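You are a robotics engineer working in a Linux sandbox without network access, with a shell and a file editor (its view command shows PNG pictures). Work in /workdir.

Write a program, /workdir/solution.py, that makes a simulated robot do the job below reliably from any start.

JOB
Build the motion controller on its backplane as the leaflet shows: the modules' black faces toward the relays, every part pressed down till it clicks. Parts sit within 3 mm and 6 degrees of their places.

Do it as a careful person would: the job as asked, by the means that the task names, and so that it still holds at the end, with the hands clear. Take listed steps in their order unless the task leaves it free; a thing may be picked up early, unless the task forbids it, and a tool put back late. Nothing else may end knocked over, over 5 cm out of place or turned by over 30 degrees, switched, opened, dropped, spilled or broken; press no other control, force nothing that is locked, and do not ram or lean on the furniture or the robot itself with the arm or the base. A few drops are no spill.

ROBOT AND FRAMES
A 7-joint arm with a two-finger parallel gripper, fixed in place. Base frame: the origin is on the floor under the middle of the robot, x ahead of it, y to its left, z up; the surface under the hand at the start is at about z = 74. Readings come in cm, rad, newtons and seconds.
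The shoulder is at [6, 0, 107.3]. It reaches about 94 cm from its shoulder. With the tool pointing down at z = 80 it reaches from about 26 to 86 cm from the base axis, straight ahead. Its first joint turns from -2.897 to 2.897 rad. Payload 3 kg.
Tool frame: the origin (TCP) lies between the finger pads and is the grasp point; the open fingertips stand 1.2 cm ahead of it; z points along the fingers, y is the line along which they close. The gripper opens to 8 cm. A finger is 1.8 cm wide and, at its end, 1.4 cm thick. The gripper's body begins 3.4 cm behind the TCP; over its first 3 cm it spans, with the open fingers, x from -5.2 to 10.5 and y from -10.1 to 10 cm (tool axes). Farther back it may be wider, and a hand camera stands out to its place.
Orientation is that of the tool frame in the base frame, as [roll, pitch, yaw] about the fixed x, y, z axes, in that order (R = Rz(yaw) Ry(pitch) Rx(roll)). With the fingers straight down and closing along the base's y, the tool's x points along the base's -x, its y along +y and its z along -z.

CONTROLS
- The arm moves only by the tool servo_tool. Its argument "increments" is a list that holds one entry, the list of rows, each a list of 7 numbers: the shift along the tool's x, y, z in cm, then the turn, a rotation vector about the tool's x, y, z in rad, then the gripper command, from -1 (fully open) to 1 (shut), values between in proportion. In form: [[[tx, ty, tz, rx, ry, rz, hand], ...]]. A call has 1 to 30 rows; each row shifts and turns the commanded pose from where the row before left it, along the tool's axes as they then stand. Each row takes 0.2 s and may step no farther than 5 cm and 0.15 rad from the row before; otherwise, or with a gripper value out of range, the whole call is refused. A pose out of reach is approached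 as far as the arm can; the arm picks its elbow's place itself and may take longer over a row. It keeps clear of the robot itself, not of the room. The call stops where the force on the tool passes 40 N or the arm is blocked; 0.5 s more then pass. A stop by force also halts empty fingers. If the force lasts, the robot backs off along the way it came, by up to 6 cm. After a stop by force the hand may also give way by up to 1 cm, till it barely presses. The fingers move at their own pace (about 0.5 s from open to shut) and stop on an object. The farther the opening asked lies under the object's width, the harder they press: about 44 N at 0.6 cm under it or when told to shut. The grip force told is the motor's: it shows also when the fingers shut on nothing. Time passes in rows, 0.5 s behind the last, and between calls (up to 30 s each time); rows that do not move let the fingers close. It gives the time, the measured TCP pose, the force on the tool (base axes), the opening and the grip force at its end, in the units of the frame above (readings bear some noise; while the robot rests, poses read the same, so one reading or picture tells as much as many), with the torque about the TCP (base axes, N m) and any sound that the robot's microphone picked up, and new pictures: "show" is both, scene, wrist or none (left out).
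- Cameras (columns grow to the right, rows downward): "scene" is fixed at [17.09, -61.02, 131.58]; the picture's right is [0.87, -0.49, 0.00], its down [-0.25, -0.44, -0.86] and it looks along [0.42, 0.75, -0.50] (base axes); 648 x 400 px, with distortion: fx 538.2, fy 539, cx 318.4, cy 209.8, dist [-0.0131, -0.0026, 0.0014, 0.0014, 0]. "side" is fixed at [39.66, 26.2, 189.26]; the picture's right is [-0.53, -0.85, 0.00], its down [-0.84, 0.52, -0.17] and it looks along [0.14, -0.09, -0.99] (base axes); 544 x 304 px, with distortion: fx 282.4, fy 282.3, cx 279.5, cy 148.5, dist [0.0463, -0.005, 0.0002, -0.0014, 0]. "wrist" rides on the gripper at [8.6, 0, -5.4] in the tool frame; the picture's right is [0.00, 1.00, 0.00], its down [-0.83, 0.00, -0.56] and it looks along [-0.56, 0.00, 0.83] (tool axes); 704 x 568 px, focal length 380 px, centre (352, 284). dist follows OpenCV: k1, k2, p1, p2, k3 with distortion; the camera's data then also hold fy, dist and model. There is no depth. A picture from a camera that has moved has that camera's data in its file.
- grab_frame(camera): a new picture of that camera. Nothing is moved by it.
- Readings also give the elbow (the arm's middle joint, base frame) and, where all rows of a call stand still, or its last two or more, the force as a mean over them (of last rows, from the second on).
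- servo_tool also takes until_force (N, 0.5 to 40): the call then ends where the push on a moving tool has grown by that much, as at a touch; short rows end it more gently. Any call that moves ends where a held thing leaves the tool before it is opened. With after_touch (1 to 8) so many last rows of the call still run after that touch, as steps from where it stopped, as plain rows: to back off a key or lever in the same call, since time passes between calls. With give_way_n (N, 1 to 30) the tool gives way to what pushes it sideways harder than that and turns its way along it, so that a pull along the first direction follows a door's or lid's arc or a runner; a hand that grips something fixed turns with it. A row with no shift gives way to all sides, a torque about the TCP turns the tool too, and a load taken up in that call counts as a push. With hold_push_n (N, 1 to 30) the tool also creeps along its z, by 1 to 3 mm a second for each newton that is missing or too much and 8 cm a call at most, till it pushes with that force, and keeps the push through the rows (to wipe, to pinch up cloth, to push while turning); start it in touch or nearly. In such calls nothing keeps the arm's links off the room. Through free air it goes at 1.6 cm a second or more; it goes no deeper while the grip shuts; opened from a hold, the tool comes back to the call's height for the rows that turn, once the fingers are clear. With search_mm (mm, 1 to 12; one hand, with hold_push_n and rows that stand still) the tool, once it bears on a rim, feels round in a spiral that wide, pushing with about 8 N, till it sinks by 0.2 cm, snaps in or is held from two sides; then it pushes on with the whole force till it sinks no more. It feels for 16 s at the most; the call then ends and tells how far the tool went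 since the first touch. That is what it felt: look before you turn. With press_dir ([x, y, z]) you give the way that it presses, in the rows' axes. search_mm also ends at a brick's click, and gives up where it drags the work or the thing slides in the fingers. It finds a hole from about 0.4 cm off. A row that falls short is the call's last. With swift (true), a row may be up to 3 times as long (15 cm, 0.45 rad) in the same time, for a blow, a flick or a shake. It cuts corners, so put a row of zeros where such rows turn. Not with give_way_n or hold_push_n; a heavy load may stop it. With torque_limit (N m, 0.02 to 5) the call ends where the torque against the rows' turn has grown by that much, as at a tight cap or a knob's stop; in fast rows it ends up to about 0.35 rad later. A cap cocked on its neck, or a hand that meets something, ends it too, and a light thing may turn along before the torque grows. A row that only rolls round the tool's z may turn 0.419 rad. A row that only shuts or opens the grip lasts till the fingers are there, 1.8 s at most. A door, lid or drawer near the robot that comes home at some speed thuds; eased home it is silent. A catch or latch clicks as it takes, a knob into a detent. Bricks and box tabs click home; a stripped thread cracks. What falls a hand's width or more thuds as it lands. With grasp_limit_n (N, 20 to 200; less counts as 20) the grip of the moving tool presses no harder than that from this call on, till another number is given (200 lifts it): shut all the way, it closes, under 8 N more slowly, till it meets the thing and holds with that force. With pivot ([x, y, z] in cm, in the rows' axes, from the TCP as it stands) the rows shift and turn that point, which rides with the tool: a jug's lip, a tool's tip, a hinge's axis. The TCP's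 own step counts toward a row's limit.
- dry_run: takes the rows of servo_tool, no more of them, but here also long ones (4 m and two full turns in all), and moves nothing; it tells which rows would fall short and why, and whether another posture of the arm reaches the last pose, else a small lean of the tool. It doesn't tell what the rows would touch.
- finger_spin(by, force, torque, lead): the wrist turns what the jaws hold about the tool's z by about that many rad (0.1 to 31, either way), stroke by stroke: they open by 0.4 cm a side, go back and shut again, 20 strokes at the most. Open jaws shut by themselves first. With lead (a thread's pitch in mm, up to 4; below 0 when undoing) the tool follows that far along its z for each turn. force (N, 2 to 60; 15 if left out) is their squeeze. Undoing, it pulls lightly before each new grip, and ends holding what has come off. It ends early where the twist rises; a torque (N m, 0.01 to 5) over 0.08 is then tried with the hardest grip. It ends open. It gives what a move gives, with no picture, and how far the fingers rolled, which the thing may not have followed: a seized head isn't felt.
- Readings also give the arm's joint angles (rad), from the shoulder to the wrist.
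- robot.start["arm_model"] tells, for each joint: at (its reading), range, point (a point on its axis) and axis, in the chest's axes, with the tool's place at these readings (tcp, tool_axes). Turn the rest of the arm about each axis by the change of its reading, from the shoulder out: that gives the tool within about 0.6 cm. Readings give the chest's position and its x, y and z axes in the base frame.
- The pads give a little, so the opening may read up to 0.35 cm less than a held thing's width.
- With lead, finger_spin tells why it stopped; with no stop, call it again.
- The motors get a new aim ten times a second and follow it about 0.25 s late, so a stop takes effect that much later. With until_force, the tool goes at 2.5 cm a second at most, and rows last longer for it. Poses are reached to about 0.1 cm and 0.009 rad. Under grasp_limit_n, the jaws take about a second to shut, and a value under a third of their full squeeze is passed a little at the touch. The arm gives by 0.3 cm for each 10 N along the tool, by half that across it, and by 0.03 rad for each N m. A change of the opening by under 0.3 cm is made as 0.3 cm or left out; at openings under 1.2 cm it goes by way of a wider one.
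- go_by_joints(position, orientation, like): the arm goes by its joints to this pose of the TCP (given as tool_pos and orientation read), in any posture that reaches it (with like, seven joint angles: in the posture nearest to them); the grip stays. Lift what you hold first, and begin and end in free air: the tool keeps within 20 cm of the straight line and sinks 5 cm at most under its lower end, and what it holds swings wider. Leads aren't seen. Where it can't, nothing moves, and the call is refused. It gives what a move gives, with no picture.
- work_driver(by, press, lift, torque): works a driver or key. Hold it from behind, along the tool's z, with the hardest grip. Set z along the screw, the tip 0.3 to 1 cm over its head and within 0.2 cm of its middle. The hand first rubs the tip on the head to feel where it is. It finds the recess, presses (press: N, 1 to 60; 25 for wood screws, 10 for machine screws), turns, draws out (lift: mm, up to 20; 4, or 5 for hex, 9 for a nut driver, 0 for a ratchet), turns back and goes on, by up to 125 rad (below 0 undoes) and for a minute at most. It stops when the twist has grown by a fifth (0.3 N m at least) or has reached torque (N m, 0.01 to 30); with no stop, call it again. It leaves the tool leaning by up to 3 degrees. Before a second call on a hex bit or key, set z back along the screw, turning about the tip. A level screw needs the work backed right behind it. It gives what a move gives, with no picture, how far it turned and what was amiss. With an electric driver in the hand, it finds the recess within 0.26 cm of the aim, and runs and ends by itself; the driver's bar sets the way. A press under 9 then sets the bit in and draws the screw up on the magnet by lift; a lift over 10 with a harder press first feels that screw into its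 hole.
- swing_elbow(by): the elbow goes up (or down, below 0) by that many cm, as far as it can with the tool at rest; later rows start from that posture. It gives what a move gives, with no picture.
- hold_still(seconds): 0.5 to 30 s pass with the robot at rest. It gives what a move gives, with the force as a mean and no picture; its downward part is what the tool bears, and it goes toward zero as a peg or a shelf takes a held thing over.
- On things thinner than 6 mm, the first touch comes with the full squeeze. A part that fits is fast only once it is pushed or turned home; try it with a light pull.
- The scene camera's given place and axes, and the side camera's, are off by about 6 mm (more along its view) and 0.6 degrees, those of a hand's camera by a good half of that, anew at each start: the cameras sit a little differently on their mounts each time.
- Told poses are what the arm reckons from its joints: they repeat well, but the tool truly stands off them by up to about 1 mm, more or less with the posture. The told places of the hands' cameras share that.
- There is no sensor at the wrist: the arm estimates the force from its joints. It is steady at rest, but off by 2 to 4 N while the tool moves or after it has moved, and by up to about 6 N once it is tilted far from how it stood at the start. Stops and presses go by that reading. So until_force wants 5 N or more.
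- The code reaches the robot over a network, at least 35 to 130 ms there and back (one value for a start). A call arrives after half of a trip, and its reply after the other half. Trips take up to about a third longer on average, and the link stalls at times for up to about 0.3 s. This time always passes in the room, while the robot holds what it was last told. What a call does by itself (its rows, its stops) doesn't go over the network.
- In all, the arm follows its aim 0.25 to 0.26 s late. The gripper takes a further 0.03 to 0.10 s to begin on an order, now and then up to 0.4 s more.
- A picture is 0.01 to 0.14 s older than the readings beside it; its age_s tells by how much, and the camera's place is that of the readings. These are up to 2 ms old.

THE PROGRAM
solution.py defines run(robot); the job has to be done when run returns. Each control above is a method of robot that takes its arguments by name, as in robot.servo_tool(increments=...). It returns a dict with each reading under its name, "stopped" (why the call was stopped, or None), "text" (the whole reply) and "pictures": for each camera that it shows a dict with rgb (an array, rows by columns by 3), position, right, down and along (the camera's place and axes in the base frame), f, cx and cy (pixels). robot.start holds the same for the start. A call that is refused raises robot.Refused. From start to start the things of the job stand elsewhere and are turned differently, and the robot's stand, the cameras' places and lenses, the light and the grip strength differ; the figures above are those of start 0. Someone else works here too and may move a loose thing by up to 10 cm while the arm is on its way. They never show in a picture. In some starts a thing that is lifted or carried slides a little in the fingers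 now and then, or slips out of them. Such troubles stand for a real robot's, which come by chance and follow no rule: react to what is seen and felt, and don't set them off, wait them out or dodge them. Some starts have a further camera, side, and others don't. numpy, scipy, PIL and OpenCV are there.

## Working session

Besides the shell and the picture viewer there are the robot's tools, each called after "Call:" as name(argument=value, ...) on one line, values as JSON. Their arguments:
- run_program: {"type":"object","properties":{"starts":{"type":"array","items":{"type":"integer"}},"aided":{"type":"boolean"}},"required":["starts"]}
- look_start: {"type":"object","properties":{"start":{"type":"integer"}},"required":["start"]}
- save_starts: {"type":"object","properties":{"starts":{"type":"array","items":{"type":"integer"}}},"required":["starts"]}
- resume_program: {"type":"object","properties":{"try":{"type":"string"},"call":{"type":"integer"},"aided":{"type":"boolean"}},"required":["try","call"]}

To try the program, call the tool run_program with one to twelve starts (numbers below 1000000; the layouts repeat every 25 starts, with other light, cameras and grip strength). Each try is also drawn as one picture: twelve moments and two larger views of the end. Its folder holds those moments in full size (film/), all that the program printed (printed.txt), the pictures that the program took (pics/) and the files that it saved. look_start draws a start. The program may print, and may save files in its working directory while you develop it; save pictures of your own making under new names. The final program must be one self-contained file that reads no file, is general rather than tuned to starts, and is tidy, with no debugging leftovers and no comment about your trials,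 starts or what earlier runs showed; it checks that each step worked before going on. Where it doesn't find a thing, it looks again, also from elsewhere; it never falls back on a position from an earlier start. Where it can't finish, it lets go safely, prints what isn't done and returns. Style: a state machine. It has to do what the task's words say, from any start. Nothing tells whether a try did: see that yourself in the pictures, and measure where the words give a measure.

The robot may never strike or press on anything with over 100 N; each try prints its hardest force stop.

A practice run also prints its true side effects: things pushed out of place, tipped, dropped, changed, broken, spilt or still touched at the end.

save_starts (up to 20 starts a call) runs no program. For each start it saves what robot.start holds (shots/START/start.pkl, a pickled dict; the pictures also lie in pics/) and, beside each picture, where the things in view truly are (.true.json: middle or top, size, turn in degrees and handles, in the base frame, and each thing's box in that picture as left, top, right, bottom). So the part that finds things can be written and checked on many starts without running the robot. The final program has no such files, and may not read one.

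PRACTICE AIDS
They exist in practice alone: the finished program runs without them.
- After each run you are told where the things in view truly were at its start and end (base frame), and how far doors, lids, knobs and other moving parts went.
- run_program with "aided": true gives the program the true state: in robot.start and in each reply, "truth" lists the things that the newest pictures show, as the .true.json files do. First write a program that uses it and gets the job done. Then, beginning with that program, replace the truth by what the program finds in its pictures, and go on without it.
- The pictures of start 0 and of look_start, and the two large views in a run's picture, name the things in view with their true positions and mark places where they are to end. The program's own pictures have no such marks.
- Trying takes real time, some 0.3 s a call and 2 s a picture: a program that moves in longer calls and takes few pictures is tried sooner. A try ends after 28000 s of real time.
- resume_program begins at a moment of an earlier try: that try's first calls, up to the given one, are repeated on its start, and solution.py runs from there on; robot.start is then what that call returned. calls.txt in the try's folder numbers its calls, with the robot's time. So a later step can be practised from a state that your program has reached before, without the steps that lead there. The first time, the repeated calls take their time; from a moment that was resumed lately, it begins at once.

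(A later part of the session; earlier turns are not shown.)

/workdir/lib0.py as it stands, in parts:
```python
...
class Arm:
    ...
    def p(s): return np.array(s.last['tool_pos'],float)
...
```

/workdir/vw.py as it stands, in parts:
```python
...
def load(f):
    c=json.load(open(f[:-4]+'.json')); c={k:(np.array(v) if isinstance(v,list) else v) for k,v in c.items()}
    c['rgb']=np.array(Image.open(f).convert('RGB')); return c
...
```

```bash
cd /workdir; cat src/a_model.py
```

```text
"""Builds the motion controller on its backplane, in the order of the leaflet.

The parts lie on their sides.  Each one is found with the hand camera, moved to a free
spot if it cannot be taken where it lies, picked up with a leaning hand and stood upright,
taken again from above, and pressed into its seat till it clicks.  A state machine chooses
every step from what was last seen and felt.

Lengths are in cm, angles in rad; a pose is a 4 x 4 matrix.
"""
import itertools
import math

import cv2
import numpy as np
from scipy.spatial.transform import Rotation

# ---------------------------------------------------------------------------- geometry

X, Y, Z = np.eye(3)
DEG = math.pi / 180
CORNERS = np.array(list(itertools.product((-1.0, 1.0), repeat=3)))


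def pose(rot=None, at=(0, 0, 0)):
    out = np.eye(4)
    if rot is not None:
        out[:3, :3] = rot
    out[:3, 3] = at
    return out


def spin(vector):
    return cv2.Rodrigues(np.asarray(vector, float))[0]


def spin_of(rot):
    return Rotation.from_matrix(rot).as_rotvec()


def turned(axis, angle):
    return pose(spin(axis * angle))


def shifted(vector):
    return pose(at=vector)


def inverse(frame):
    return np.linalg.inv(frame)


def moved(frame, points):
    return np.asarray(points, float) @ frame[:3, :3].T + frame[:3, 3]


def wrap(angle, middle=0.0):
    return (angle - middle + math.pi) % (2 * math.pi) - math.pi + middle


def apart(a, b):
    """Distance and angle between two poses."""
    return (float(np.linalg.norm(a[:3, 3] - b[:3, 3])),
            float(np.linalg.norm(spin_of(a[:3, :3].T @ b[:3, :3]))))


def downward(yaw, tilt=0.0):
    """A tool that points down; a positive tilt raises its camera side."""
    return spin(Z * yaw) @ np.diag([-1.0, 1.0, -1.0]) @ spin(Y * tilt)


class Boxes:
    """A set of oriented boxes."""

    def __init__(self, middle=(), half=(), rot=None):
        self.middle = np.array(middle, float).reshape(-1, 3)
        self.half = np.array(half, float).reshape(-1, 3)
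        self.rot = np.tile(np.eye(3), (len(self.half), 1, 1)) if rot is None else np.array(rot)

    @staticmethod
    def spanning(*spans):
        """Boxes along the axes, each given as (x0, x1, y0, y1, z0, z1)."""
        spans = np.array(spans, float).reshape(-1, 3, 2)
        return Boxes(spans.mean(2), np.abs(spans[..., 1] - spans[..., 0]) / 2)

    def __add__(self, other):
        return Boxes(np.vstack([self.middle, other.middle]), np.vstack([self.half, other.half]),
                     np.vstack([self.rot, other.rot]))

    def __len__(self):
        return len(self.half)

    def at(self, frame):
        return Boxes(moved(frame, self.middle), self.half, frame[:3, :3] @ self.rot)

    def grown(self, by):
        return Boxes(self.middle, self.half + by, self.rot)

    def corners(self):
        return self.middle[:, None] + (CORNERS * self.half[:, None]) @ self.rot.transpose(0, 2, 1)

    def local(self, points):
        """Points in the frame of each box: [box, point, 3]."""
        return (points[None] - self.middle[:, None]) @ self.rot

    def distances(self, points):
        """Distance of each point from each box: [box, point]."""
        outside = np.maximum(np.abs(self.local(points)) - self.half[:, None], 0)
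        return np.sqrt((outside * outside).sum(2))

    def hide(self, points, eye):
        """Which points lie behind a box, as seen from the eye."""
        if not len(self):
            return np.zeros(len(points), bool)
        start = self.local(points)
        way = self.local(eye[None]) - start + 1e-9
        a, b = (-self.half[:, None] - start) / way, (self.half[:, None] - start) / way
        enter, leave = np.minimum(a, b).max(2), np.maximum(a, b).min(2)
        return ((leave > np.maximum(enter, 0)) & (enter < 1)).any(0)


def block(x, y, z0, z1, at=(0.0, 0.0)):
    """The span of a box, x wide and y deep, that stands on z0."""
    return (at[0] - x / 2, at[0] + x / 2, at[1] - y / 2, at[1] + y / 2, z0, z1)


class Edges:
    """Points along straight edges, with the direction of the edge at each."""

    def __init__(self, lines, spacing):
        points, ways = [], []
        for a, b in np.array(lines, float):
            length = np.linalg.norm(b - a)
            count = int(np.clip(length / spacing, 2, 24))
            end = min(0.15 / length, 0.3)
            points.append(a + np.linspace(end, 1 - end, count)[:, None] * (b - a))
            ways.append(np.tile((b - a) / length, (count, 1)))
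        self.points, self.ways = np.vstack(points), np.vstack(ways)


def outline(x, y, z, at=(0.0, 0.0)):
    ring = [(at[0] + i * x / 2, at[1] + j * y / 2, z) for i, j in ((-1, -1), (1, -1), (1, 1), (-1, 1))]
    return list(zip(ring, ring[1:] + ring[:1]))


def box_lines(boxes):
    return [(c[i], c[i ^ bit]) for c in boxes.corners() for i in range(8) for bit in (1, 2, 4)
            if not i & bit]


def patch(xs, ys, zs):
    return np.array(list(itertools.product(*map(np.atleast_1d, (xs, ys, zs)))), float)


# ---------------------------------------------------------------------------- the kit

TABLE, BLACK, GREY, WHITE, BLUE, RED, YELLOW, GREEN, ORANGE, PURPLE, UNSEEN = range(11)


class Shape:
    """A kind of part, standing upright on its origin as it does on the backplane.

    pieces: (span, colour), stacked along z; the last one is the body, which is gripped.
    marks:  (dark points, plain points beside them, face normal) that tell its sides apart.
    plug:   how deep it enters its seat.
    across: the axis along which the fingers close when they put it in.
    """

    def __init__(self, name, pieces, plug, across, marks=(), keyed=False):
        self.name, self.plug, self.across, self.marks, self.keyed = name, plug, across, marks, keyed
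        self.boxes = Boxes.spanning(*[span for span, _ in pieces])
        self.colours = [colour for _, colour in pieces]
        self.colour = self.colours[-1]
        self.corners = self.boxes.corners()
        self.size = np.ptp(self.corners.reshape(-1, 3), axis=0)
        self.middle = Z * self.size[2] / 2
        self.body_middle, self.body_size = self.boxes.middle[-1], 2 * self.boxes.half[-1]
        self.hull = Boxes(self.middle, self.size / 2)
        self.edges = Edges(box_lines(self.boxes), max(self.size) / 14)

    def resting(self, up, yaw, xy, floor):
        """The pose in which its axis `up` points up and its middle is over xy."""
        rot = spin(Z * yaw) @ (spin(np.cross(up, Z) * math.pi / 2) if abs(up[2]) < 0.5
                               else np.diag([1.0, up[2], up[2]]))
        height = floor + np.abs(up) @ self.size / 2
        return pose(rot, np.array([xy[0], xy[1], height]) - rot @ self.middle)


def module(name, width, colour):
    vents, across = np.array([3.4, 3.8, 4.2, 4.6]), np.linspace(-1.2, 1.2, 7)
    along = np.linspace(-0.7, 0.7, 5)
    marks = [(patch(s * width / 2, across, vents), patch(s * width / 2, across, vents - 0.2), s * X)
             for s in (-1, 1)]
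    marks.append((patch(along, -2.7, [2.5, 5.2]), patch(along, -2.7, [1.6, 1.9]), -Y))
    marks.append((patch(along, -2.18, 6.7), patch(along, 2.18, 6.7), Z))
    return Shape(name + " module", [(block(width, 5.4, 0, 6.7), colour)], 1.3, 1, marks, keyed=True)


def terminal_block(name, colour):
    holes = np.arange(-1.25, 1.3, 0.5)
    marks = [(patch(s * 0.7, holes, [1.82, 1.96]), patch(s * 0.7, holes, [1.3, 1.45]), s * X)
             for s in (-1, 1)]
    return Shape(name + " terminal block", [(block(1.0, 2.8, 0, 0.9), colour),
                                            (block(1.4, 3.4, 0.9, 2.7), colour)], 0.9, 1, marks)


MEMORY = Shape("memory block", [(block(1.1, 1.6, 0, 1.0), GREY),
                                (block(1.5, 2.0, 1.0, 2.8), BLACK)], 1.0, 1)
RELAY = Shape("relay", [(block(1.7, 0.12, 0, 0.7, (0, -0.74)), UNSEEN),
                        (block(1.7, 0.12, 0, 0.7, (0, 0.74)), UNSEEN),
                        (block(2.2, 2.8, 0.7, 1.1), BLACK),
                        (block(2.12, 2.72, 1.1, 4.1), ORANGE)], 0.7, 0)
FUSE = Shape("fuse carrier", [(block(1.0, 2.2, 0, 1.2), BLACK),
                              (block(1.4, 2.6, 1.2, 3.1), PURPLE)], 1.2, 0)

# The backplane's frame: origin on the table under its middle, x along the row of bays,
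# y from the relays toward the modules.  A module's black face is its -y face.
BAYS = [("supply", "blue", BLUE, 3.8, -9.8), ("processor", None, GREY, 4.4, -4.7),
        ("input", "white", WHITE, 2.4, -0.3), ("output", "red", RED, 2.4, 3.1),
        ("safety", "yellow", YELLOW, 2.4, 6.5), ("axis", "green", GREEN, 3.0, 10.2)]
RELAY_X, FUSE_X = (-10.0, -5.4, -0.8), (5.2, 9.8)
BAY_Y, SOCKET_Y = 3.2, -4.8
PLATE_TOP, RAIL_TOP, BAY_FLOOR, BAY_RIM, RELAY_RIM, FUSE_RIM = 0.3, 0.7, 0.8, 2.1, 1.6, 2.0
MODULE_TOP = BAY_FLOOR + 6.7


def leaflet_steps():
    """The seats in the leaflet's order, each as (shape, pose on the backplane)."""
    rims = [(module(name, width, colour), x, BAY_Y, BAY_RIM) for name, _, colour, width, x in BAYS]
    rims += [(terminal_block(word, colour) if word else MEMORY, x, BAY_Y, MODULE_TOP)
             for _, word, colour, _, x in BAYS]
    rims += [(RELAY, x, SOCKET_Y, RELAY_RIM) for x in RELAY_X]
    rims += [(FUSE, x, SOCKET_Y, FUSE_RIM) for x in FUSE_X]
    return [(shape, shifted([x, y, rim - shape.plug])) for shape, x, y, rim in rims]


PLATE_BOXES = Boxes.spanning(block(28.9, 16.5, 0, PLATE_TOP + 0.2),
                             block(26.2, 7.2, 0, BAY_RIM, (0, BAY_Y)),
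                             block(26.2, 4.2, 0, FUSE_RIM, (0, SOCKET_Y)))
PLATE_RELIEF = Boxes.spanning(
    block(26.1, 7.1, 0, RAIL_TOP - 0.1, (0, BAY_Y)), block(26.1, 4.1, 0, RAIL_TOP - 0.1, (0, SOCKET_Y)),
    *[block(0.5, 6.4, 0, BAY_RIM, (x + s * (width / 2 + 0.27), BAY_Y))
      for *_, width, x in BAYS for s in (-1, 1)],
    *[block(25.3, 0.5, 0, BAY_RIM, (-0.3, BAY_Y + s * 2.97)) for s in (-1, 1)],
    *[block(2.9, 2.9, 0, RELAY_RIM - 0.1, (x, SOCKET_Y)) for x in RELAY_X],
    *[block(1.95, 2.95, 0, FUSE_RIM - 0.1, (x, SOCKET_Y)) for x in FUSE_X])
PLATE_EDGES = Edges(
    outline(28.9, 16.5, PLATE_TOP - 0.04)
    + outline(26.2, 4.2, RAIL_TOP - 0.02, (0, SOCKET_Y))
    + [line for *_, width, x in BAYS for line in outline(width - 1.16, 3.44, BAY_FLOOR - 0.01, (x, 3.21))]
    + [line for *_, width, x in BAYS for line in outline(width + 0.18, 0.98, PLATE_TOP, (x, -1.19))]
    + [line for x in FUSE_X for line in outline(2.04, 3.04, FUSE_RIM, (x, SOCKET_Y + 0.01))], 0.45)
TABLE_SPAN = (-70.0, 70.0, -42.0, 52.0)
LEAFLET_WIDTH, LEAFLET_HEIGHT, LEAFLET_LEAN = 42.3, 30.2, 30 * DEG
LEAFLET_SHEET = Boxes.spanning(block(LEAFLET_WIDTH, 0.3, 0, LEAFLET_HEIGHT, (0, 0.15))).at(
    turned(X, -LEAFLET_LEAN))
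LEAFLET_BOXES = LEAFLET_SHEET + Boxes.spanning(block(LEAFLET_WIDTH, 18.0, 0, 0.4, (0, 9.0)),
                                               block(LEAFLET_WIDTH, 10.0, 0, 13.0, (0, 13.0)))
```

```bash
cd /workdir; cat src/b_arm.py; cat vw.py
```

```text
# ---------------------------------------------------------------------------- the hand

FINGER_TIP, FULLY_OPEN = 1.2, 8.0
HAND_BODY = Boxes.spanning(
    (-2.2, 2.2, -10.1, 10.1, -5.0, -3.4), (-2.7, 2.7, -10.2, 10.2, -8.0, -4.8),
    (-3.2, 3.2, -10.2, 10.2, -11.0, -8.0), (-4.4, 4.4, -9.0, 10.3, -15.0, -10.8),
    (-5.25, -2.7, -1.6, 1.6, -8.2, -4.45), (2.8, 9.0, -0.6, 0.6, -10.0, -7.0)
) + Boxes([(9.3, 0, -6.6)], [(1.25, 1.4, 1.15)], [spin(Y * -0.597)])


def finger_boxes(opening):
    y = opening / 2
    return Boxes.spanning(*[span for s in (-1, 1) for span in (
        (-0.9, 0.9, s * y, s * (y + 1.4), -0.8, FINGER_TIP),
        (-1.0, 1.0, s * (y + 0.7), s * (y + 2.0), -1.7, -0.8),
        (-1.05, 1.05, s * (y + 1.0), s * (y + 2.6), -3.4, -1.7))])


def hand_boxes(opening):
    return HAND_BODY + finger_boxes(opening)


def gaps(boxes, frames, obstacles, enough=4.0):
    """For each frame, the least gap between the boxes carried there and the obstacles."""
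    out = np.full(len(frames), enough)
    if not len(obstacles) or not len(frames):
        return out
    middle = (frames[:, :3, :3] @ boxes.middle.T).transpose(0, 2, 1) + frames[:, None, :3, 3]
    reach = np.tile(np.linalg.norm(boxes.half, axis=1), len(frames))
    other, index = np.nonzero(obstacles.distances(middle.reshape(-1, 3)) < reach + enough)
    frame, own = np.divmod(index, len(boxes))
    back = obstacles.rot[other].transpose(0, 2, 1)
    rot = back @ frames[frame, :3, :3] @ boxes.rot[own]
    way = (back @ (middle[frame, own] - obstacles.middle[other])[..., None])[..., 0]
    a, b, size = obstacles.half[other], boxes.half[own], np.abs(rot)
    gap = np.maximum((np.abs(way) - a - (size @ b[..., None])[..., 0]).max(1),
                     (np.abs((way[:, None] @ rot)[:, 0]) - b - (a[:, None] @ size)[:, 0]).max(1))
    for i, j in itertools.product(range(3), repeat=2):
        k, l, m, n = (i + 1) % 3, (i + 2) % 3, (j + 1) % 3, (j + 2) % 3
        span = (np.abs(way[:, l] * rot[:, k, j] - way[:, k] * rot[:, l, j])
                - a[:, k] * size[:, l, j] - a[:, l] * size[:, k, j]
                - b[:, m] * size[:, i, n] - b[:, n] * size[:, i, m])
        length = np.hypot(rot[:, k, j], rot[:, l, j])
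        gap = np.maximum(gap, np.where(length > 0.05, span / np.maximum(length, 0.05), -np.inf))
    np.minimum.at(out, frame, gap)
    return out


def lowest(boxes, frames):
    """For each frame, the height of the lowest corner of the boxes carried there."""
    return (frames[..., 2, :3] @ boxes.corners().reshape(-1, 3).T).min(-1) + frames[..., 2, 3]


# ---------------------------------------------------------------------------- the arm

def tool_pose(reading):
    return pose(Rotation.from_euler("xyz", reading["orientation"]).as_matrix(), reading["tool_pos"])


class Kinematics:
    """Predicts the arm's posture, with the elbow up, for poses of the tool."""

    STRETCHED = 0.47
    LINK_RADII = np.array([5.5, 6.0, 5.0, 5.2, 5.0, 6.0, 6.0, 6.5])

    def __init__(self, start):
        model = start["arm_model"]
        chest = pose(np.array(start["chest axes"]).T, start["chest position"])
        self.at = np.array(model["at"])
        self.low, self.high = np.array(model["range"]).T
        self.points = moved(chest, model["point"])
        axes = np.array(model["axis"]) @ chest[:3, :3].T
        self.axes = axes / np.linalg.norm(axes, axis=1)[:, None]
        self.tool = tool_pose(start)
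        self.shoulder = self.points[0]
        self.roll_middle = (self.low[6] + self.high[6]) / 2

    def forward(self, joints):
        """Tool poses, and a point on each joint's axis with that axis."""
        frame = np.tile(np.eye(4), (len(joints), 1, 1))
        points, axes = [], []
        for point, axis, angle in zip(self.points, self.axes, (joints - self.at).T):
            points.append(frame[:, :3, :3] @ point + frame[:, :3, 3])
            axes.append(frame[:, :3, :3] @ axis)
            cross = np.cross(np.eye(3), axis)
            step = np.tile(np.eye(4), (len(joints), 1, 1))
            step[:, :3, :3] += (np.sin(angle)[:, None, None] * cross
                                + (1 - np.cos(angle))[:, None, None] * (cross @ cross))
            step[:, :3, 3] = point - step[:, :3, :3] @ point
            frame = frame @ step
        return frame @ self.tool, np.stack(points, 1), np.stack(axes, 1)

    def solve(self, frames):
        """Joint angles for each frame, and how far they stay from their limits (< 0: no way)."""
        way = frames[:, :3, 3] - 21 * frames[:, :3, 2] - self.shoulder
        bearing = np.arctan2(way[:, 1], way[:, 0])
        joints = np.tile([0.0, 0.6, 0.0, 1.9, 0.0, 0.7, 0.0], (len(frames), 1))
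        joints[:, 0] = bearing
        joints[:, 6] = bearing - np.arctan2(-frames[:, 1, 0] - frames[:, 0, 1],
                                            frames[:, 1, 1] - frames[:, 0, 0])
        free = [0, 1, 3, 4, 5, 6]
        for _ in range(24):
            tool, points, axes = self.forward(joints)
            error = np.hstack([frames[:, :3, 3] - tool[:, :3, 3],
                               20 * spin_of(frames[:, :3, :3] @ tool[:, :3, :3].transpose(0, 2, 1))])
            slope = np.concatenate([np.cross(axes, tool[:, None, :3, 3] - points), 20 * axes], 2)[:, free]
            step = np.linalg.solve(slope @ slope.transpose(0, 2, 1) + 0.3 * np.eye(6),
                                   slope @ error[..., None])[..., 0]
            joints[:, free] += step / np.maximum(np.abs(step).max(1, keepdims=True) / 0.4, 1)
            joints[:, 3] = np.maximum(joints[:, 3], self.STRETCHED + 0.04)
            if np.abs(step).max() < 1e-3:
                break
        joints[:, 6] = wrap(joints[:, 6], self.roll_middle)
        room = np.minimum(joints - self.low, self.high - joints).min(1)
        room = np.minimum(room, joints[:, 3] - self.STRETCHED + 0.15)
        return joints, np.where(np.linalg.norm(error, axis=1) < 0.1, room, -1.0)

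    def link_gaps(self, joints, obstacles, floor):
        """The least gap between the wrist and forearm, taken as balls, and their surroundings."""
        tool, points, axes = self.forward(joints)
        elbow, wrist, side = points[:, 3], points[:, 4], axes[:, 5]
        balls = [wrist, wrist + 7.5 * side]
        balls += [tool[:, :3, 3] - back * tool[:, :3, 2] for back in (16, 21, 25)]
        balls += [wrist + share * (elbow - wrist) + out * side
                  for share, out in ((0.2, 7), (0.4, 4), (0.6, 0))]
        balls = np.stack(balls, 1)
        near = obstacles.distances(balls.reshape(-1, 3)).min(0).reshape(balls.shape[:2])
        return (np.minimum(near, balls[..., 2] - floor) - self.LINK_RADII).min(1)

    def to_polar(self, frame, roll):
        """A tool pose as (radius, bearing, height, lean x, lean y, twist) about the first joint.

        Of the twists that differ by whole turns, it gives the one that goes with that roll of
        the last joint, so that a straight line in these numbers keeps off the joint's stops.
        """
        way = frame[:3, 3] - self.shoulder
        bearing = math.atan2(way[1], way[0])
        rot = spin(Z * -bearing) @ frame[:3, :3]
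        axis = np.cross(-Z, rot[:, 2])
        lean = axis / max(np.linalg.norm(axis), 1e-9) * math.acos(np.clip(-rot[2, 2], -1, 1))
        flat = spin(-lean) @ rot
        twist = wrap(math.atan2(-flat[0, 1], flat[1, 1]), -roll)
        return np.array([math.hypot(way[0], way[1]), bearing, frame[2, 3], lean[0], lean[1], twist])

    def from_polar(self, polar):
        radius, bearing, height, lean_x, lean_y, twist = polar
        around = spin(Z * bearing)
        return pose(around @ spin([lean_x, lean_y, 0]) @ downward(twist),
                    [*(self.shoulder + radius * around[:, 0])[:2], height])


def between(a, b, step, turn):
    """Poses on the straight way from a to b, without a."""
    distance, angle = apart(a, b)
    count = max(1, math.ceil(max(distance / step, angle / turn)))
    rotation = spin_of(a[:3, :3].T @ b[:3, :3])
    return [pose(a[:3, :3] @ spin(rotation * s), a[:3, 3] + s * (b[:3, 3] - a[:3, 3]))
            for s in np.arange(1, count + 1) / count]


class Arm:
    """Sends poses to the robot and keeps its last reading."""

    MOST_ROWS = 30

    def __init__(self, robot):
        self.robot, self.reading = robot, robot.start
        self.grip = -1.0
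        self.clicks = 0

    @property
    def pose(self):
        return tool_pose(self.reading)

    @property
    def joints(self):
        return np.array(self.reading["joint angles"])

    @property
    def width(self):
        return self.reading["width"]

    def note(self, reading):
        self.reading = reading
        heard = str(reading.get("heard", ""))
        self.clicks += "snap" in heard or "click" in heard
        return not reading["stopped"]

    def send(self, rows, **options):
        """Runs the rows; False if the robot stopped them."""
        for first in range(0, len(rows), self.MOST_ROWS):
            chunk = [[float(v) for v in row] + [self.grip] for row in rows[first:first + self.MOST_ROWS]]
            if not self.note(self.robot.servo_tool(increments=[chunk], show="none", **options)):
                return False
        return True

    def follow(self, way, step=4.0, **options):
        """Moves through the poses; False if the robot stopped on the way."""
        dense = [self.pose]
        for goal in way:
            dense += between(dense[-1], goal, step, 0.145)
        steps = [inverse(a) @ b for a, b in zip(dense, dense[1:])]
        return self.send([[*s[:3, 3], *spin_of(s[:3, :3])] for s in steps], **options)

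    def creep(self, goal, force, step=0.5):
        """Moves slowly to the goal; False if something pushed back before."""
        return self.follow([goal], step, until_force=force)

    def settle_at(self, goal):
        """Takes out what is left of the error after a move."""
        for _ in range(2):
            distance, angle = apart(self.pose, goal)
            if distance < 0.04 and angle < 0.008:
                break
            self.follow([goal], 0.5)

    def want_opening(self, opening):
        self.grip = float(np.clip(1 - 2 * opening / FULLY_OPEN, -1, 1))

    def open_to(self, opening):
        self.want_opening(opening)
        self.send([np.zeros(6)])

    def shut(self):
        self.open_to(0.0)

    def press(self, force, rows, **options):
        return self.send([np.zeros(6)] * rows, hold_push_n=force, **options)
from PIL import Image, ImageDraw
import glob, json, numpy as np
def mont(fs,name='view/a.png',k=1.0,cols=2,rot=0,crop=None,label=True):
    ims=[(Image.open(f) if isinstance(f,str) else Image.fromarray(f)).convert('RGB') for f in fs]
    if crop: ims=[im.crop(crop) for im in ims]
    ims=[im.rotate(rot) for im in ims]
    w,h=int(max(i.width for i in ims)*k),int(max(i.height for i in ims)*k)
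    M=Image.new('RGB',(w*cols,h*((len(ims)+cols-1)//cols)))
    for i,im in enumerate(ims):
        im=im.resize((int(im.width*k),int(im.height*k)),Image.LANCZOS)
        if label and isinstance(fs[i],str): ImageDraw.Draw(im).text((3,3),fs[i].split('/')[-1],fill='red')
        M.paste(im,((i%cols)*w,(i//cols)*h))
    M.save(name)
def load(f):
    c=json.load(open(f[:-4]+'.json')); c={k:(np.array(v) if isinstance(v,list) else v) for k,v in c.items()}
    c['rgb']=np.array(Image.open(f).convert('RGB')); return c
def proj(c,P):
    d=np.atleast_2d(P)-c['position']; z=d@c['along']
    return np.c_[c['cx']+c['f']*(d@c['right'])/z, c['cy']+c.get('fy',c['f'])*(d@c['down'])/z]
```

```bash
cd /workdir; cat ba.py; cat col.py; cat meas.py; cat he.py; ls start0/pics; ls shots/0 shots/0/pics; cat shots/0/pics/000_scene.json; cat shots/0/pics/000_wrist.json
```

```text
from vw import *
from lib0 import *
import cv2, scipy.sparse as sp
from scipy.sparse.linalg import spsolve
L=[l for l in pickle.load(open('runs/005_start0/views.pkl','rb')) if l['tag']=='plate']
W=[3.8,4.4,2.4,2.4,2.4,3.0]; X=[-10,-4.85,-.45,3.0,6.45,10.2]
R={'plate':[0,0,14.4,8.2,.15],'railB':[0,3.4,13.2,3.6,.4],'railF':[0,-4.7,13.2,2.1,.4]}
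for i in range(6):
    R[f'gold{i}']=[X[i],3.4,W[i]/2-.55,1.75,.45]
    if i!=2: R[f'lab{i}']=[X[i],-1.1,W[i]/2+.05,.5,.15]
for i,x in enumerate((-10.2,-5.6,-1)):
    R[f'sock{i}']=[x,-4.7,1.5,1.55,1.3]
    for j in (-1,1): R[f'slot{i}{j}']=[x,-4.7+.75*j,.95,.2,1.25]
for i,x in enumerate((5.1,9.8)):
    R[f'fuse{i}']=[x,-4.7,1.05,1.55,1.5]; R[f'fin{i}']=[x,-4.7,.5,1.1,1.4]
import os,sys
names=list(R); M=np.array([R[n] for n in names],float)
Rp=np.array([[0,1,0],[-1,0,0],[0,0,1.]])@Rz(-.006); tp=np.array([60.2,16.6,74])
cams=[]
for l in L:
    c=l['pic']; C=np.c_[c['right'],c['down'],c['along']]; u,_,v=np.linalg.svd(C); C=u@v
    cams.append([Rp.T@C,Rp.T@(c['position']+[.123,.081,.07]-tp)])
told=[(a.copy(),b.copy()) for a,b in cams]
def samples(m):
    out=[]
    for ax in (0,1):
        n=max(3,int(m[2+ax]*2/.35)); n=min(n,30)
        for s in (-1,1):
            for t in np.linspace(-1,1,n)*(1-.15/max(m[2+ax],.3)):
                k=[0,0]; k[ax]=t; k[1-ax]=s; out.append((*k,ax))
    return np.array(out)
S=np.vstack([np.c_[samples(m),np.full(len(samples(m)),i)] for i,m in enumerate(M)]); ID=S[:,3].astype(int)
def pts(M): return np.c_[M[ID,0]+S[:,0]*M[ID,2],M[ID,1]+S[:,1]*M[ID,3],M[ID,4]]
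T=np.eye(3)[S[:,2].astype(int)]
def pr(cam,P):
    d=(P-cam[1])@cam[0]; return d[:,:2]/d[:,2:]*380.4+[352,284]-PC
PC=0.5
occ=[]
for i in range(6):
    for s in (-1,1):
        occ+= [([X[i]+s*(W[i]/2+.27),3.4,1],[.24,3.2,.7]),([X[i],3.4+s*2.97,1],[W[i]/2+.5,.24,.7])]
for x in (-10.2,-5.6,-1): occ.append(([x,-4.7,.7],[1.45,1.5,.4]))
for x in (5.1,9.8): occ.append(([x,-4.7,.7],[1.,1.5,.6]))
occ+=[([0,3.4,.2],[13.15,3.55,.15]),([0,-4.7,.2],[13.15,2.05,.15])]
OC=np.array([o[0] for o in occ]); OH=np.array([o[1] for o in occ])
def vis(cam,P):
    d=cam[1]-P; inv=1/(d+1e-9)
    a=(OC-OH-P[:,None])*inv[:,None]; b=(OC+OH-P[:,None])*inv[:,None]
    lo=np.minimum(a,b).max(2); hi=np.maximum(a,b).min(2)
    return ~((hi>lo)&(hi>0.002)).any(1)
imgs=[cv2.GaussianBlur(np.sqrt(l['pic']['rgb'].astype(np.float32)/255),(0,0),.7) for l in L]
def meas(k,rad):
    cam=cams[k]; P=pts(M); uv=pr(cam,P); t=pr(cam,P+.05*T)-uv; t/=np.linalg.norm(t,axis=1)[:,None]; n=np.c_[-t[:,1],t[:,0]]
    ok=vis(cam,P)&(uv[:,0]>8)&(uv[:,0]<696)&(uv[:,1]>8)&(uv[:,1]<385)
    s=np.arange(-rad-1,rad+1.01,.5)
    prof=sum(cv2.remap(imgs[k],*[(uv[:,i,None]+n[:,i,None]*s+t[:,i,None]*o).astype(np.float32) for i in (0,1)],cv2.INTER_CUBIC) for o in (-1.5,0,1.5))/3
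    g=np.linalg.norm(prof[:,2:]-prof[:,:-2],axis=2); s=s[1:-1]
    j=(g*np.exp(-.5*(s/rad)**2))[:,1:-1].argmax(1)+1; i=np.arange(len(j))
    a,b,c=g[i,j-1],g[i,j],g[i,j+1]; ok&=(b>=a)&(b>=c)&(b>.015)
    off=s[j]+.5*.5*(a-c)/(a-2*b+c-1e-9)
    return np.where(ok)[0],n,uv+n*off[:,None]
def cam_add(c,d): return [c[0]@Rot.from_rotvec(d[:3]).as_matrix(),c[1]+d[3:]]
NM=M.size
for it,(rad,free) in enumerate([(9,0),(6,0),(5,0),(5,1),(5,1),(4,1),(4,1),(3,1),(3,1),(2,1),(2,1),(2,1)]):
    N=NM+6*len(L); H=np.zeros((N,N)); G=np.zeros(N); res=[]
    for k in range(len(L)):
        i,n,tg=meas(k,rad); P=pts(M); f=lambda c,P:((pr(c,P)-tg)*n).sum(1)[i]
        r=f(cams[k],P); J=np.zeros((len(i),N))
        for q in range(6): J[:,NM+6*k+q]=(f(cam_add(cams[k],np.eye(6)[q]*1e-4),P)-r)/1e-4
        for q in range(5):
            J[np.arange(len(i)),ID[i]*5+q]=(f(cams[k],pts(M+np.eye(5)[q]*1e-4))-r)/1e-4
        w=1/(1+(r/(rad/4))**2); H+=J.T@(J*w[:,None]); G+=J.T@(w*r); res.append(np.c_[r,ID[i]])
        sl=slice(NM+6*k+3,NM+6*k+6); H[sl,sl]+=np.eye(3)*3; G[sl]+=3*(cams[k][1]-told[k][1])
    H[np.arange(NM),np.arange(NM)]+=1 if free else 1e9
    H[[0,1,4],[0,1,4]]+=1e9
    d=-np.linalg.solve(H+1e-3*np.eye(N),G); M+=d[:NM].reshape(-1,5)
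    for k in range(len(L)): cams[k]=cam_add(cams[k],d[NM+6*k:NM+6*k+6])
    res=np.vstack(res); print(it,len(res),np.median(np.abs(res[:,0])).round(3))
for i,(n,m) in enumerate(zip(names,M)): print(n,m.round(3),(res[:,1]==i).sum(),np.median(np.abs(res[res[:,1]==i,0])).round(2))
pickle.dump((cams,told,names,M,Rp,tp),open('ba.pkl','wb'))
from vw import *
from lib0 import *
import cv2
def feats(rgb):
    L=np.log(cv2.GaussianBlur(rgb.astype(np.float32),(0,0),.8)+6)
    a=L[...,0]-L[...,1]; b=L[...,2]-L[...,1]; v=L.max(2)
    t=(a<-.12)&(a>-.7)&(abs(b)<.2); ma,mb=np.median(a[t]),np.median(b[t])
    t=(abs(a-ma)<.1)&(abs(b-mb)<.06)
    s=lambda x:cv2.resize(cv2.GaussianBlur(cv2.resize(x.astype(np.float32),None,fx=.125,fy=.125,interpolation=cv2.INTER_AREA),(0,0),3),rgb.shape[1::-1])
    bg=(s(t*v)+1e-3*np.median(v[t]))/(s(t)+1e-3)
    return np.dstack([a-ma,b-mb,v-bg]),ma,mb,np.median(v[t])
names=['blue','grey','white','red','yellow','green','blue','black','white','red','yellow','green','orange','orange','orange','purple']
col=dict(blue=(0,0,255),grey=(130,130,130),white=(255,255,255),red=(255,0,0),yellow=(255,255,0),green=(0,200,0),black=(70,40,0),orange=(255,140,0),purple=(180,0,255),table=(0,200,200))
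I=np.full((900,1800,3),30,np.uint8)
rng=np.random.default_rng(0)
for s in range(25):
    c=load(f'shots/{s}/pics/000_wrist.png'); F,ma,mb,mv=feats(c['rgb']); 
    print(s,'%.2f %.2f %.0f'%(ma,mb,np.exp(mv)),end=' | ')
    T={}
    for cam in ('scene','side','wrist'):
        for t in json.load(open(f'shots/{s}/pics/000_{cam}.true.json'))['things']: T[tuple(t['centre'])]=t
    TT=json.load(open(f'shots/{s}/pics/000_scene.true.json'))['things']
    if len(TT)!=16: continue
    def dots(px,n):
        for f in px[rng.integers(0,len(px),25)]:
            cv2.circle(I,(int(330+f[0]*260),int(350-f[1]*260)),1,col[n],-1)
            cv2.circle(I,(int(1250+f[0]*260),int(300-f[2]*220)),1,col[n],-1)
    for t,n in zip(TT,names):
        y=math.radians(t['yaw']); R=np.array([[0,-math.sin(y),math.cos(y)],[0,math.cos(y),math.sin(y)],[1,0,0]])
        P=t['centre']+(np.array(np.meshgrid(*[[-1,1]]*3)).reshape(3,-1).T*np.array(t['size'])*.3)@R.T
        uv=proj(c,P)
        if uv.min()<0 or uv[:,0].max()>700 or uv[:,1].max()>390: continue
        m=np.zeros((568,704),np.uint8); cv2.fillConvexPoly(m,cv2.convexHull(uv.astype(np.int32)),1); dots(F[m>0],n)
        m2=cv2.dilate(m,np.ones((45,45)))-cv2.dilate(m,np.ones((33,33))); px=F[m2>0]; px=px[np.hypot(px[:,0],px[:,1])<.2]
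        if len(px) and n in('black','grey'): dots(px,'table')
for x in np.arange(-1,2.1,.5):
    for o in (330,1250): cv2.line(I,(int(o+x*260),0),(int(o+x*260),900),(70,70,70)); cv2.putText(I,'%g'%x,(int(o+x*260),890),0,.5,(255,255,255))
for y in np.arange(-2.5,1.6,.5):
    cv2.line(I,(0,int(350-y*260)),(880,int(350-y*260)),(70,70,70)); cv2.putText(I,'%g'%y,(0,int(350-y*260)),0,.5,(255,255,255))
    cv2.line(I,(920,int(300-y*220)),(1800,int(300-y*220)),(70,70,70)); cv2.putText(I,'%g'%y,(920,int(300-y*220)),0,.5,(255,255,255))
Image.fromarray(I).save('view/a.png')
from vw import *
from lib0 import *
import cv2
C0=np.array([[0,1,0],[-.8269,0,-.5624],[-.5624,0,.8269]]).T; u,_,v=np.linalg.svd(C0); C0=u@v
def cal(l):
    R=rpy(l['o']); C=R@Rot.from_rotvec([-.0046,-.0022,-.0088]).as_matrix()@C0
    return dict(position=np.array(l['p'])+R@[8.683,-.126,-5.374],right=C[:,0],down=C[:,1],along=C[:,2],f=380.4,cx=351.5,cy=283.5,rgb=l['pic']['rgb'])
def rect(c,o,ex,ey,rx,ry,s=60,st=.5):
    X,Y=np.meshgrid(np.arange(rx[0],rx[1],1/s),np.arange(ry[1],ry[0],-1/s))
    P=np.array(o)+X.reshape(-1,1)*ex+Y.reshape(-1,1)*ey
    uv=proj(c,P).astype(np.float32).reshape(*X.shape,2)
    im=cv2.remap(c['rgb'],uv[...,0],uv[...,1],cv2.INTER_CUBIC); im=((im/255.)**.6*255).astype(np.uint8)
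    for x in np.arange(rx[0],rx[1],st):
        u=int(round((x-rx[0])*s)); im[:,u]=im[:,u]*.7+np.array([255,0,0])*.3; cv2.putText(im,'%g'%x,(u,12),0,.35,(255,255,0),1)
    for y in np.arange(ry[0]+st,ry[1],st):
        v=int(round((ry[1]-y)*s)); im[v]=im[v]*.7+np.array([255,0,0])*.3; cv2.putText(im,'%g'%y,(0,v),0,.35,(255,255,0),1)
    return im
if __name__=='__main__':
    A=pickle.load(open('runs/005_start0/views.pkl','rb')); B={l['tag']:l for l in pickle.load(open('runs/006_start0/views.pkl','rb'))}
    def ax(d): d=math.radians(d); return np.array([math.sin(d),-math.cos(d),0]),np.array([math.cos(d),math.sin(d),0])
    b=np.array([.12,.08,.03]); ims=[]
    ims.append(rect(cal(A[34]),b+[49,-5.8,77],*ax(73),(-4,4),(-4,4),55))
    ex,ey=ax(73); ims.append(rect(cal(A[30]),b+[49,-5.8,75.5]-2.7*ex,np.array([0,0,1.]),ey,(-4,4),(-4,4),55))
    ims.append(rect(cal(B['axis done']),[63.68,6.47,81.52],np.array([0,-1.,0]),np.array([1.,0,0]),(-4,4),(-4,4),55))
    r=((-2.5,2.5),(-2.5,2.5),88)
    ims.append(rect(cal(B['term lying']),[47,-34,75.43],*ax(-34.4),*r))
    ims.append(rect(cal(B['term lying']),[47,-34,75.2],*ax(-34.4),*r))
    ims.append(rect(cal(A[47]),b+[46.7,34.9,76.2],*ax(42),*r))
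    ims.append(rect(cal(A[50]),b+[44.9,28.1,75.4],*ax(-41),*r))
    ims.append(rect(cal(A[50]),b+[44.9,28.1,75.15],*ax(-41),*r))
    mont(ims,cols=4)
    # leaflet corners by triangulation
    d='runs/003_start0/pics/'
    def tri(obs):
        H=np.zeros((3,3)); g=np.zeros(3)
        for n,u,v in obs:
            c=load(d+f'{n:03d}_wrist.png'); r=ray(c,704-u/1.3,568-v/1.3); r/=np.linalg.norm(r); Q=np.eye(3)-np.outer(r,r); H+=Q; g+=Q@c['position']
        return np.linalg.solve(H,g)
    a=tri([(2,284,327),(6,1171-915,785-738)]); a2=tri([(3,1541-915,333),(5,655,784-738)]); print('frame top',a,a2)
    c=load(d+'005_wrist.png'); br=hit(c,704-680/1.3,568-(1408-738)/1.3,74.1); c=load(d+'006_wrist.png'); bl=hit(c,704-(1133-915)/1.3,568-(1380-738)/1.3,74.1); print(bl,br,np.linalg.norm(bl-br))
    n=np.cross(br-bl,(a+a2)/2-bl); n/=np.linalg.norm(n); print(n,np.degrees(np.arcsin(n[2])))
    for k,u,v in ((2,276,276),(3,1554-915,280)):
        c=load(d+f'{k:03d}_wrist.png'); r=ray(c,704-u/1.3,568-v/1.3); P=c['position']+r*((bl-c['position'])@n)/(r@n); print(P,np.linalg.norm(P-bl),np.linalg.norm(P-br))
from lib0 import *
from scipy.optimize import least_squares
cams,told,names,M,Rp,tp=pickle.load(open('ba.pkl','rb'))
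L=[l for l in pickle.load(open('runs/005_start0/views.pkl','rb')) if l['tag']=='plate']
rv=lambda v:Rot.from_rotvec(v).as_matrix()
np.set_printoptions(suppress=True,linewidth=150)
C0=np.array([[0,1,0],[-.8269,0,-.5624],[-.5624,0,.8269]]).T; u,_,v=np.linalg.svd(C0); C0=u@v
for mode in ('tool','cam'):
    def res(x,W=20):
        out=[]
        for l,c in zip(L,cams):
            if mode=='tool': R=rpy(l['o']); p=np.array(l['p'])
            else:
                pic=l['pic']; R=np.c_[pic['right'],pic['down'],pic['along']]@C0.T; p=pic['position']-R@[8.66,0,-5.366]+[.123,.081,.07]
            Rc=R@rv(x[:3])@C0; pc=p+R@(x[3:6]+[8.6,0,-5.4])
            Rw=Rp@rv(x[6:9]); tw=tp+x[9:12]
            dr=Rot.from_matrix(Rw@c[0]@Rc.T).as_rotvec()
            # error at the TCP
            dp=Rw@c[1]+tw-pc+np.cross(dr,p-pc)
            out.append(np.r_[dr*W,dp])
        return np.array(out)
    s=least_squares(lambda x:res(x).ravel(),np.zeros(12),loss='soft_l1',f_scale=.05); print(mode,s.x.round(4)); r=res(s.x,1000); print(r.std(0).round(3))
for l,e in zip(L,r): print(np.round(l['p']),np.round(l['o'],1),e[:3].round(1),e[3:].round(2))
000_scene.json
000_scene.png
000_side.json
000_side.png
000_wrist.json
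000_wrist.png
shots/0:
pics
start.pkl

shots/0/pics:
000_scene.json
000_scene.png
000_scene.true.json
000_side.json
000_side.png
000_side.true.json
000_wrist.json
000_wrist.png
000_wrist.true.json
{"position": [17.09, -61.02, 131.58], "right": [0.8732, -0.4874, 0.0], "down": [-0.2459, -0.4406, -0.8634], "along": [0.4208, 0.7539, -0.5046], "f": 538.2, "cx": 318.4, "cy": 209.8, "fy": 539.0, "dist": [-0.0131, -0.0026, 0.0014, 0.0014, 0], "model": "radial", "age_s": 0.044}{"position": [38.79, 9.41, 105.12], "right": [0.0059, 1.0, 0.0005], "down": [0.8269, -0.0052, 0.5623], "along": [0.5622, -0.0029, -0.827], "f": 380.4, "cx": 352.0, "cy": 284.0, "age_s": 0.048}
```

View /workdir/start0/pics/000_scene.png

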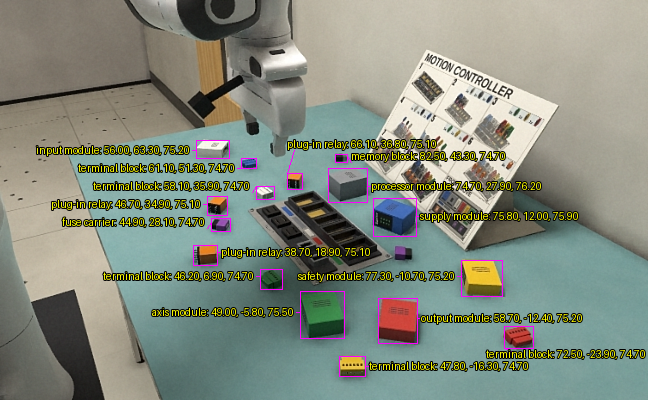

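View /workdir/start0/pics/000_wrist.png

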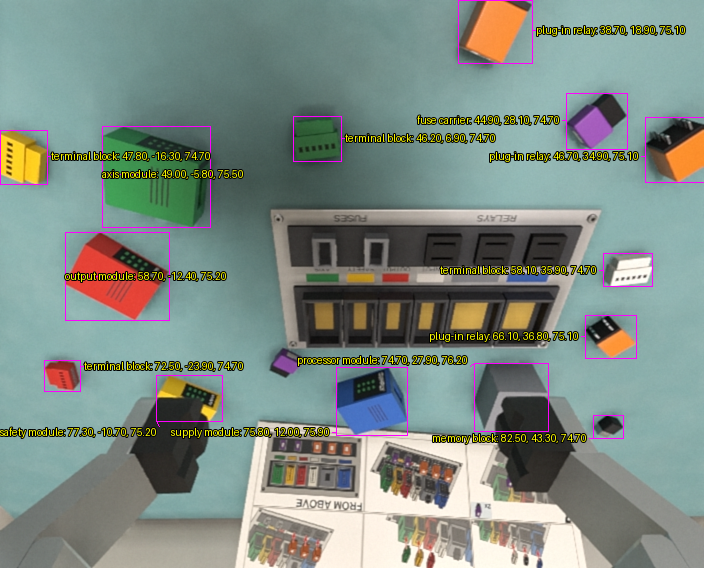

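```bash
cd /workdir; cat exp4.py | head -70; python3 - <<'E'
import pickle,numpy as np
for s in range(25):
    S=pickle.load(open(f'shots/{s}/start.pkl','rb'))
    if s==0: print({k:(type(v).__name__) for k,v in S.items()})
    print(s,S['tool_pos'],[ (k,p['rgb'].shape[:2],p['f'],p['cx'],p['cy'],'dist' in p) for k,p in S['pictures'].items() if k=='wrist'],list(S['pictures']))
E
tail -5 runs/006_start0/calls.txt | cut -c1-250; grep -n "heard\|snap" runs/006_start0/printed.txt | cut -c1-900 | head -4
```

```text
def run(robot):
    a=Arm(robot); log=[]; rad=math.radians
    Rp=np.array([[0,1,0],[-1,0,0],[0,0,1.]]); tp=np.array([60.5,16.84,74.06]); Z=74.03
    def short(t):
        l=a.last; print(t,l['time'],l['tool_pos'],'F',l['wrist_force'],'w',l['width'],l['finger_force'],'q',np.round(l['joint angles'],1),(l['stopped'] or '')[:70], {k:v for k,v in l.items() if k not in robot.start and k not in('mean force',"joints allow a turn about the tool's z of") and not k.startswith('stopped')})
    def snap(tag,cam='wrist'):
        r=a.run([[0,0,0,0,0,0,a.g]],show=cam); log.append(dict(tag=tag,p=r['tool_pos'],o=r['orientation'],w=r['width'],pic=r['pictures'].get('wrist')))
    def opening(w): return 1-w/4
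    def via(p,R,h=90):
        a.run(a.rows([([*a.p[:2],h],a.R),([*((a.p+p)/2)[:2],h],tool(0)),([*p[:2],h],R),(p,R)]))
    def do(name,c,top,size,gz,plug,slot,floor,across_x,tin):
        u=np.array([math.cos(top),math.sin(top),0]); c=np.array([*c,Z])
        yaw=top if abs((top+.3+math.pi)%(2*math.pi)-math.pi)<1.6 else top-math.pi*np.sign(top)
        g=c+u*(gz-size[2]/2)+[0,0,max(1.4,size[0]-1)]
        a.g=opening(min(8,size[1]+2.4)); via(g+[0,0,4],tool(yaw)); a.go(g,tool(yaw),step=2); a.grip(1); short(name+' flat')
        spot=np.array([47,-34,g[2]]); az=-0.6
        y2=az+(yaw-top); y2=(y2+2.0)%(2*math.pi)-2.0
        via(spot+[0,0,2],tool(y2),86); a.go(spot+[0,0,.08],tool(y2),step=.6); a.grip(opening(min(8,size[1]+2.4))); short('put')
        R=tool(az,rad(tin)); u=np.array([math.cos(az),math.sin(az),0])
        h=max(1.68,size[0]/2); g=np.array([*spot[:2],Z+h])+u*0.3
        via(g-R[:,2]*5,R,84); snap(name+' lying'); a.go(g,R,step=1.5); short('at'); a.grip(1); short('tilted grip'); snap(name+' gripped','both')
        a.go(g+[0,0,8],R); 
        y3=az+math.pi/2; R3=tool(y3,rad(tin-88))
        q=np.array([*spot[:2],Z+gz+.3])
        a.run(a.rows([([*spot[:2],86],tool(az+.7)),(q+[0,0,4],R3),(q+[0,0,.8],R3)])); snap(name+' upright','both')
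        a.go(q-[0,0,.8],R3,step=.15,until_force=5); short('down, want %.2f'%q[2]); a.grip(opening(min(8,size[1]+2.4)))
        a.go(a.p-R3[:,2]*5+[0,0,1],R3,step=2); snap(name+' stood','both')
        v=np.array([math.cos(y3),math.sin(y3),0]); c=np.array([*spot[:2],Z])-v*(size[0]/2-h)*-1*-1*-1
        # part's x runs along v; its lower face (h below the TCP) now points along +-v
        c=np.array([*spot[:2],Z])-v*(h-size[0]/2)
        y4=y3-(math.pi/2 if across_x else 0); w=size[0] if across_x else size[1]
        g=c+[0,0,size[2]-(1.0 if size[2]>5 else .1)]
        a.g=opening(min(8,w+2.4)); via(g+[0,0,5],tool(y4),88); snap(name+' above'); a.go(g,tool(y4),step=1.5); a.grip(1); short('regrip'); snap(name+' held')
        hang=g[2]-Z; t=tp+Rp@[*slot,0]; y5=0 if across_x else math.pi/2
        rim=floor+plug
        via(t+[0,0,rim+hang+1],tool(y5),92); snap(name+' hover','both')
        a.go(t+[0,0,floor+hang-.3],tool(y5),step=.15,until_force=7); short('touch, rim %.2f floor %.2f'%(t[2]+rim+hang,t[2]+floor+hang))
        a.run([[0,0,0,0,0,0,1]]*5,hold_push_n=25,search_mm=3); short('search'); print(a.last['text'].split('chest axes')[1][50:])
        a.run([[0,0,0,0,0,0,1]]*10,hold_push_n=30); short('push')
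        a.grip(opening(w+1.0)); short('let go')
        a.go(a.p+[0,0,6],a.R); snap(name+' done','both')
    do('axis',[49.1,-5.72],rad(73),[3,5.4,6.7],5.0,1.3,[10.2,3.2],.68,False,48)
    do('term',[46.3,6.98],rad(6),[1.4,3.4,2.7],1.85,1.0,[10.2,3.2],6.38,False,52)
    do('relay',[46.8,34.98],rad(42),[2.2,2.8,4.1],2.8,.8,[-10,-4.8],.7,True,52)
    do('fuse',[45,28.18],rad(-41),[1.4,2.6,3.1],2.15,1.2,[9.8,-4.8],.7,True,52)
    pickle.dump(log,open('views.pkl','wb'))
{'stopped': 'NoneType', 'text': 'str', 'time': 'float', 'tool_pos': 'list', 'orientation': 'list', 'wrist_force': 'list', 'ft_torque': 'list', 'width': 'float', 'finger_force': 'float', 'joint angles': 'list', 'elbow': 'list', 'chest position': 'list', 'chest axes': 'list', 'pictures': 'dict', 'arm_model': 'dict'}
0 [47.56, 9.41, 99.83] [('wrist', (568, 704), 380.4, 352.0, 284.0, False)] ['scene', 'wrist', 'side']
1 [33.72, -34.94, 105.22] [('wrist', (568, 704), 380.4, 352.0, 284.0, False)] ['scene', 'wrist', 'side']
2 [54.8, -8.61, 106.85] [('wrist', (568, 704), 380.4, 352.0, 284.0, False)] ['scene', 'wrist', 'side']
3 [38.96, 13.01, 105.26] [('wrist', (568, 704), 380.4, 352.0, 284.0, False)] ['scene', 'wrist', 'side']
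4 [40.29, -4.44, 103.82] [('wrist', (568, 704), 380.4, 352.0, 284.0, False)] ['scene', 'wrist', 'side']
5 [42.59, 9.67, 108.64] [('wrist', (568, 704), 380.4, 352.0, 284.0, False)] ['scene', 'wrist', 'side']
6 [45.74, 26.82, 102.2] [('wrist', (568, 704), 380.4, 352.0, 284.0, False)] ['scene', 'wrist', 'side']
7 [42.13, -8.11, 102.25] [('wrist', (568, 704), 380.4, 352.0, 284.0, False)] ['scene', 'wrist', 'side']
8 [36.98, -35.77, 102.66] [('wrist', (568, 704), 380.4, 352.0, 284.0, False)] ['scene', 'wrist', 'side']
9 [46.92, 2.09, 106.12] [('wrist', (568, 704), 380.4, 352.0, 284.0, False)] ['scene', 'wrist', 'side']
10 [42.89, -33.77, 102.38] [('wrist', (568, 704), 380.4, 352.0, 284.0, False)] ['scene', 'wrist', 'side']
11 [42.98, -22.55, 107.13] [('wrist', (568, 704), 380.4, 352.0, 284.0, False)] ['scene', 'wrist', 'side']
12 [52.38, 5.21, 108.44] [('wrist', (568, 704), 380.4, 352.0, 284.0, False)] ['scene', 'wrist', 'side']
13 [45.6, 16.56, 99.51] [('wrist', (568, 704), 380.4, 352.0, 284.0, False)] ['scene', 'wrist', 'side']
14 [45.12, 14.94, 100.66] [('wrist', (568, 704), 380.4, 352.0, 284.0, False)] ['scene', 'wrist', 'side']
15 [41.78, -2.2, 106.83] [('wrist', (568, 704), 380.4, 352.0, 284.0, False)] ['scene', 'wrist', 'side']
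16 [46.09, -15.16, 106.3] [('wrist', (568, 704), 380.4, 352.0, 284.0, False)] ['scene', 'wrist', 'side']
17 [39.86, -26.46, 100.05] [('wrist', (568, 704), 380.4, 352.0, 284.0, False)] ['scene', 'wrist', 'side']
18 [48.03, 6.85, 108.26] [('wrist', (568, 704), 380.4, 352.0, 284.0, False)] ['scene', 'wrist', 'side']
19 [19.14, 52.42, 99.24] [('wrist', (568, 704), 380.4, 352.0, 284.0, False)] ['scene', 'wrist', 'side']
20 [43.95, 2.57, 101.21] [('wrist', (568, 704), 380.4, 352.0, 284.0, False)] ['scene', 'wrist', 'side']
21 [34.53, 34.04, 105.52] [('wrist', (568, 704), 380.4, 352.0, 284.0, False)] ['scene', 'wrist', 'side']
22 [-5.41, 39.89, 98.74] [('wrist', (568, 704), 380.4, 352.0, 284.0, False)] ['scene', 'wrist', 'side']
23 [43.99, -5.99, 105.26] [('wrist', (568, 704), 380.4, 352.0, 284.0, False)] ['scene', 'wrist', 'side']
24 [43.48, 1.03, 104.84] [('wrist', (568, 704), 380.4, 352.0, 284.0, False)] ['scene', 'wrist', 'side']
120 246.0 s servo_tool
121 248.6 s servo_tool
122 250.2 s servo_tool
123 251.2 s servo_tool
124 251.9 s servo_tool
8:search 54.1 [63.68, 6.47, 80.6] F [0.4, 0.7, 2.8] w 5.37 43.5 q [-0.1  0.5  0.2  2.1 -0.2  0.5 -1.3] stopped in row 5: it sank and bears again, or is held from two sides;  {'the tool went since the first touch': [0.03, -0.12, -1.22], 'heard': 'snap'}
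10:heard: snap
```

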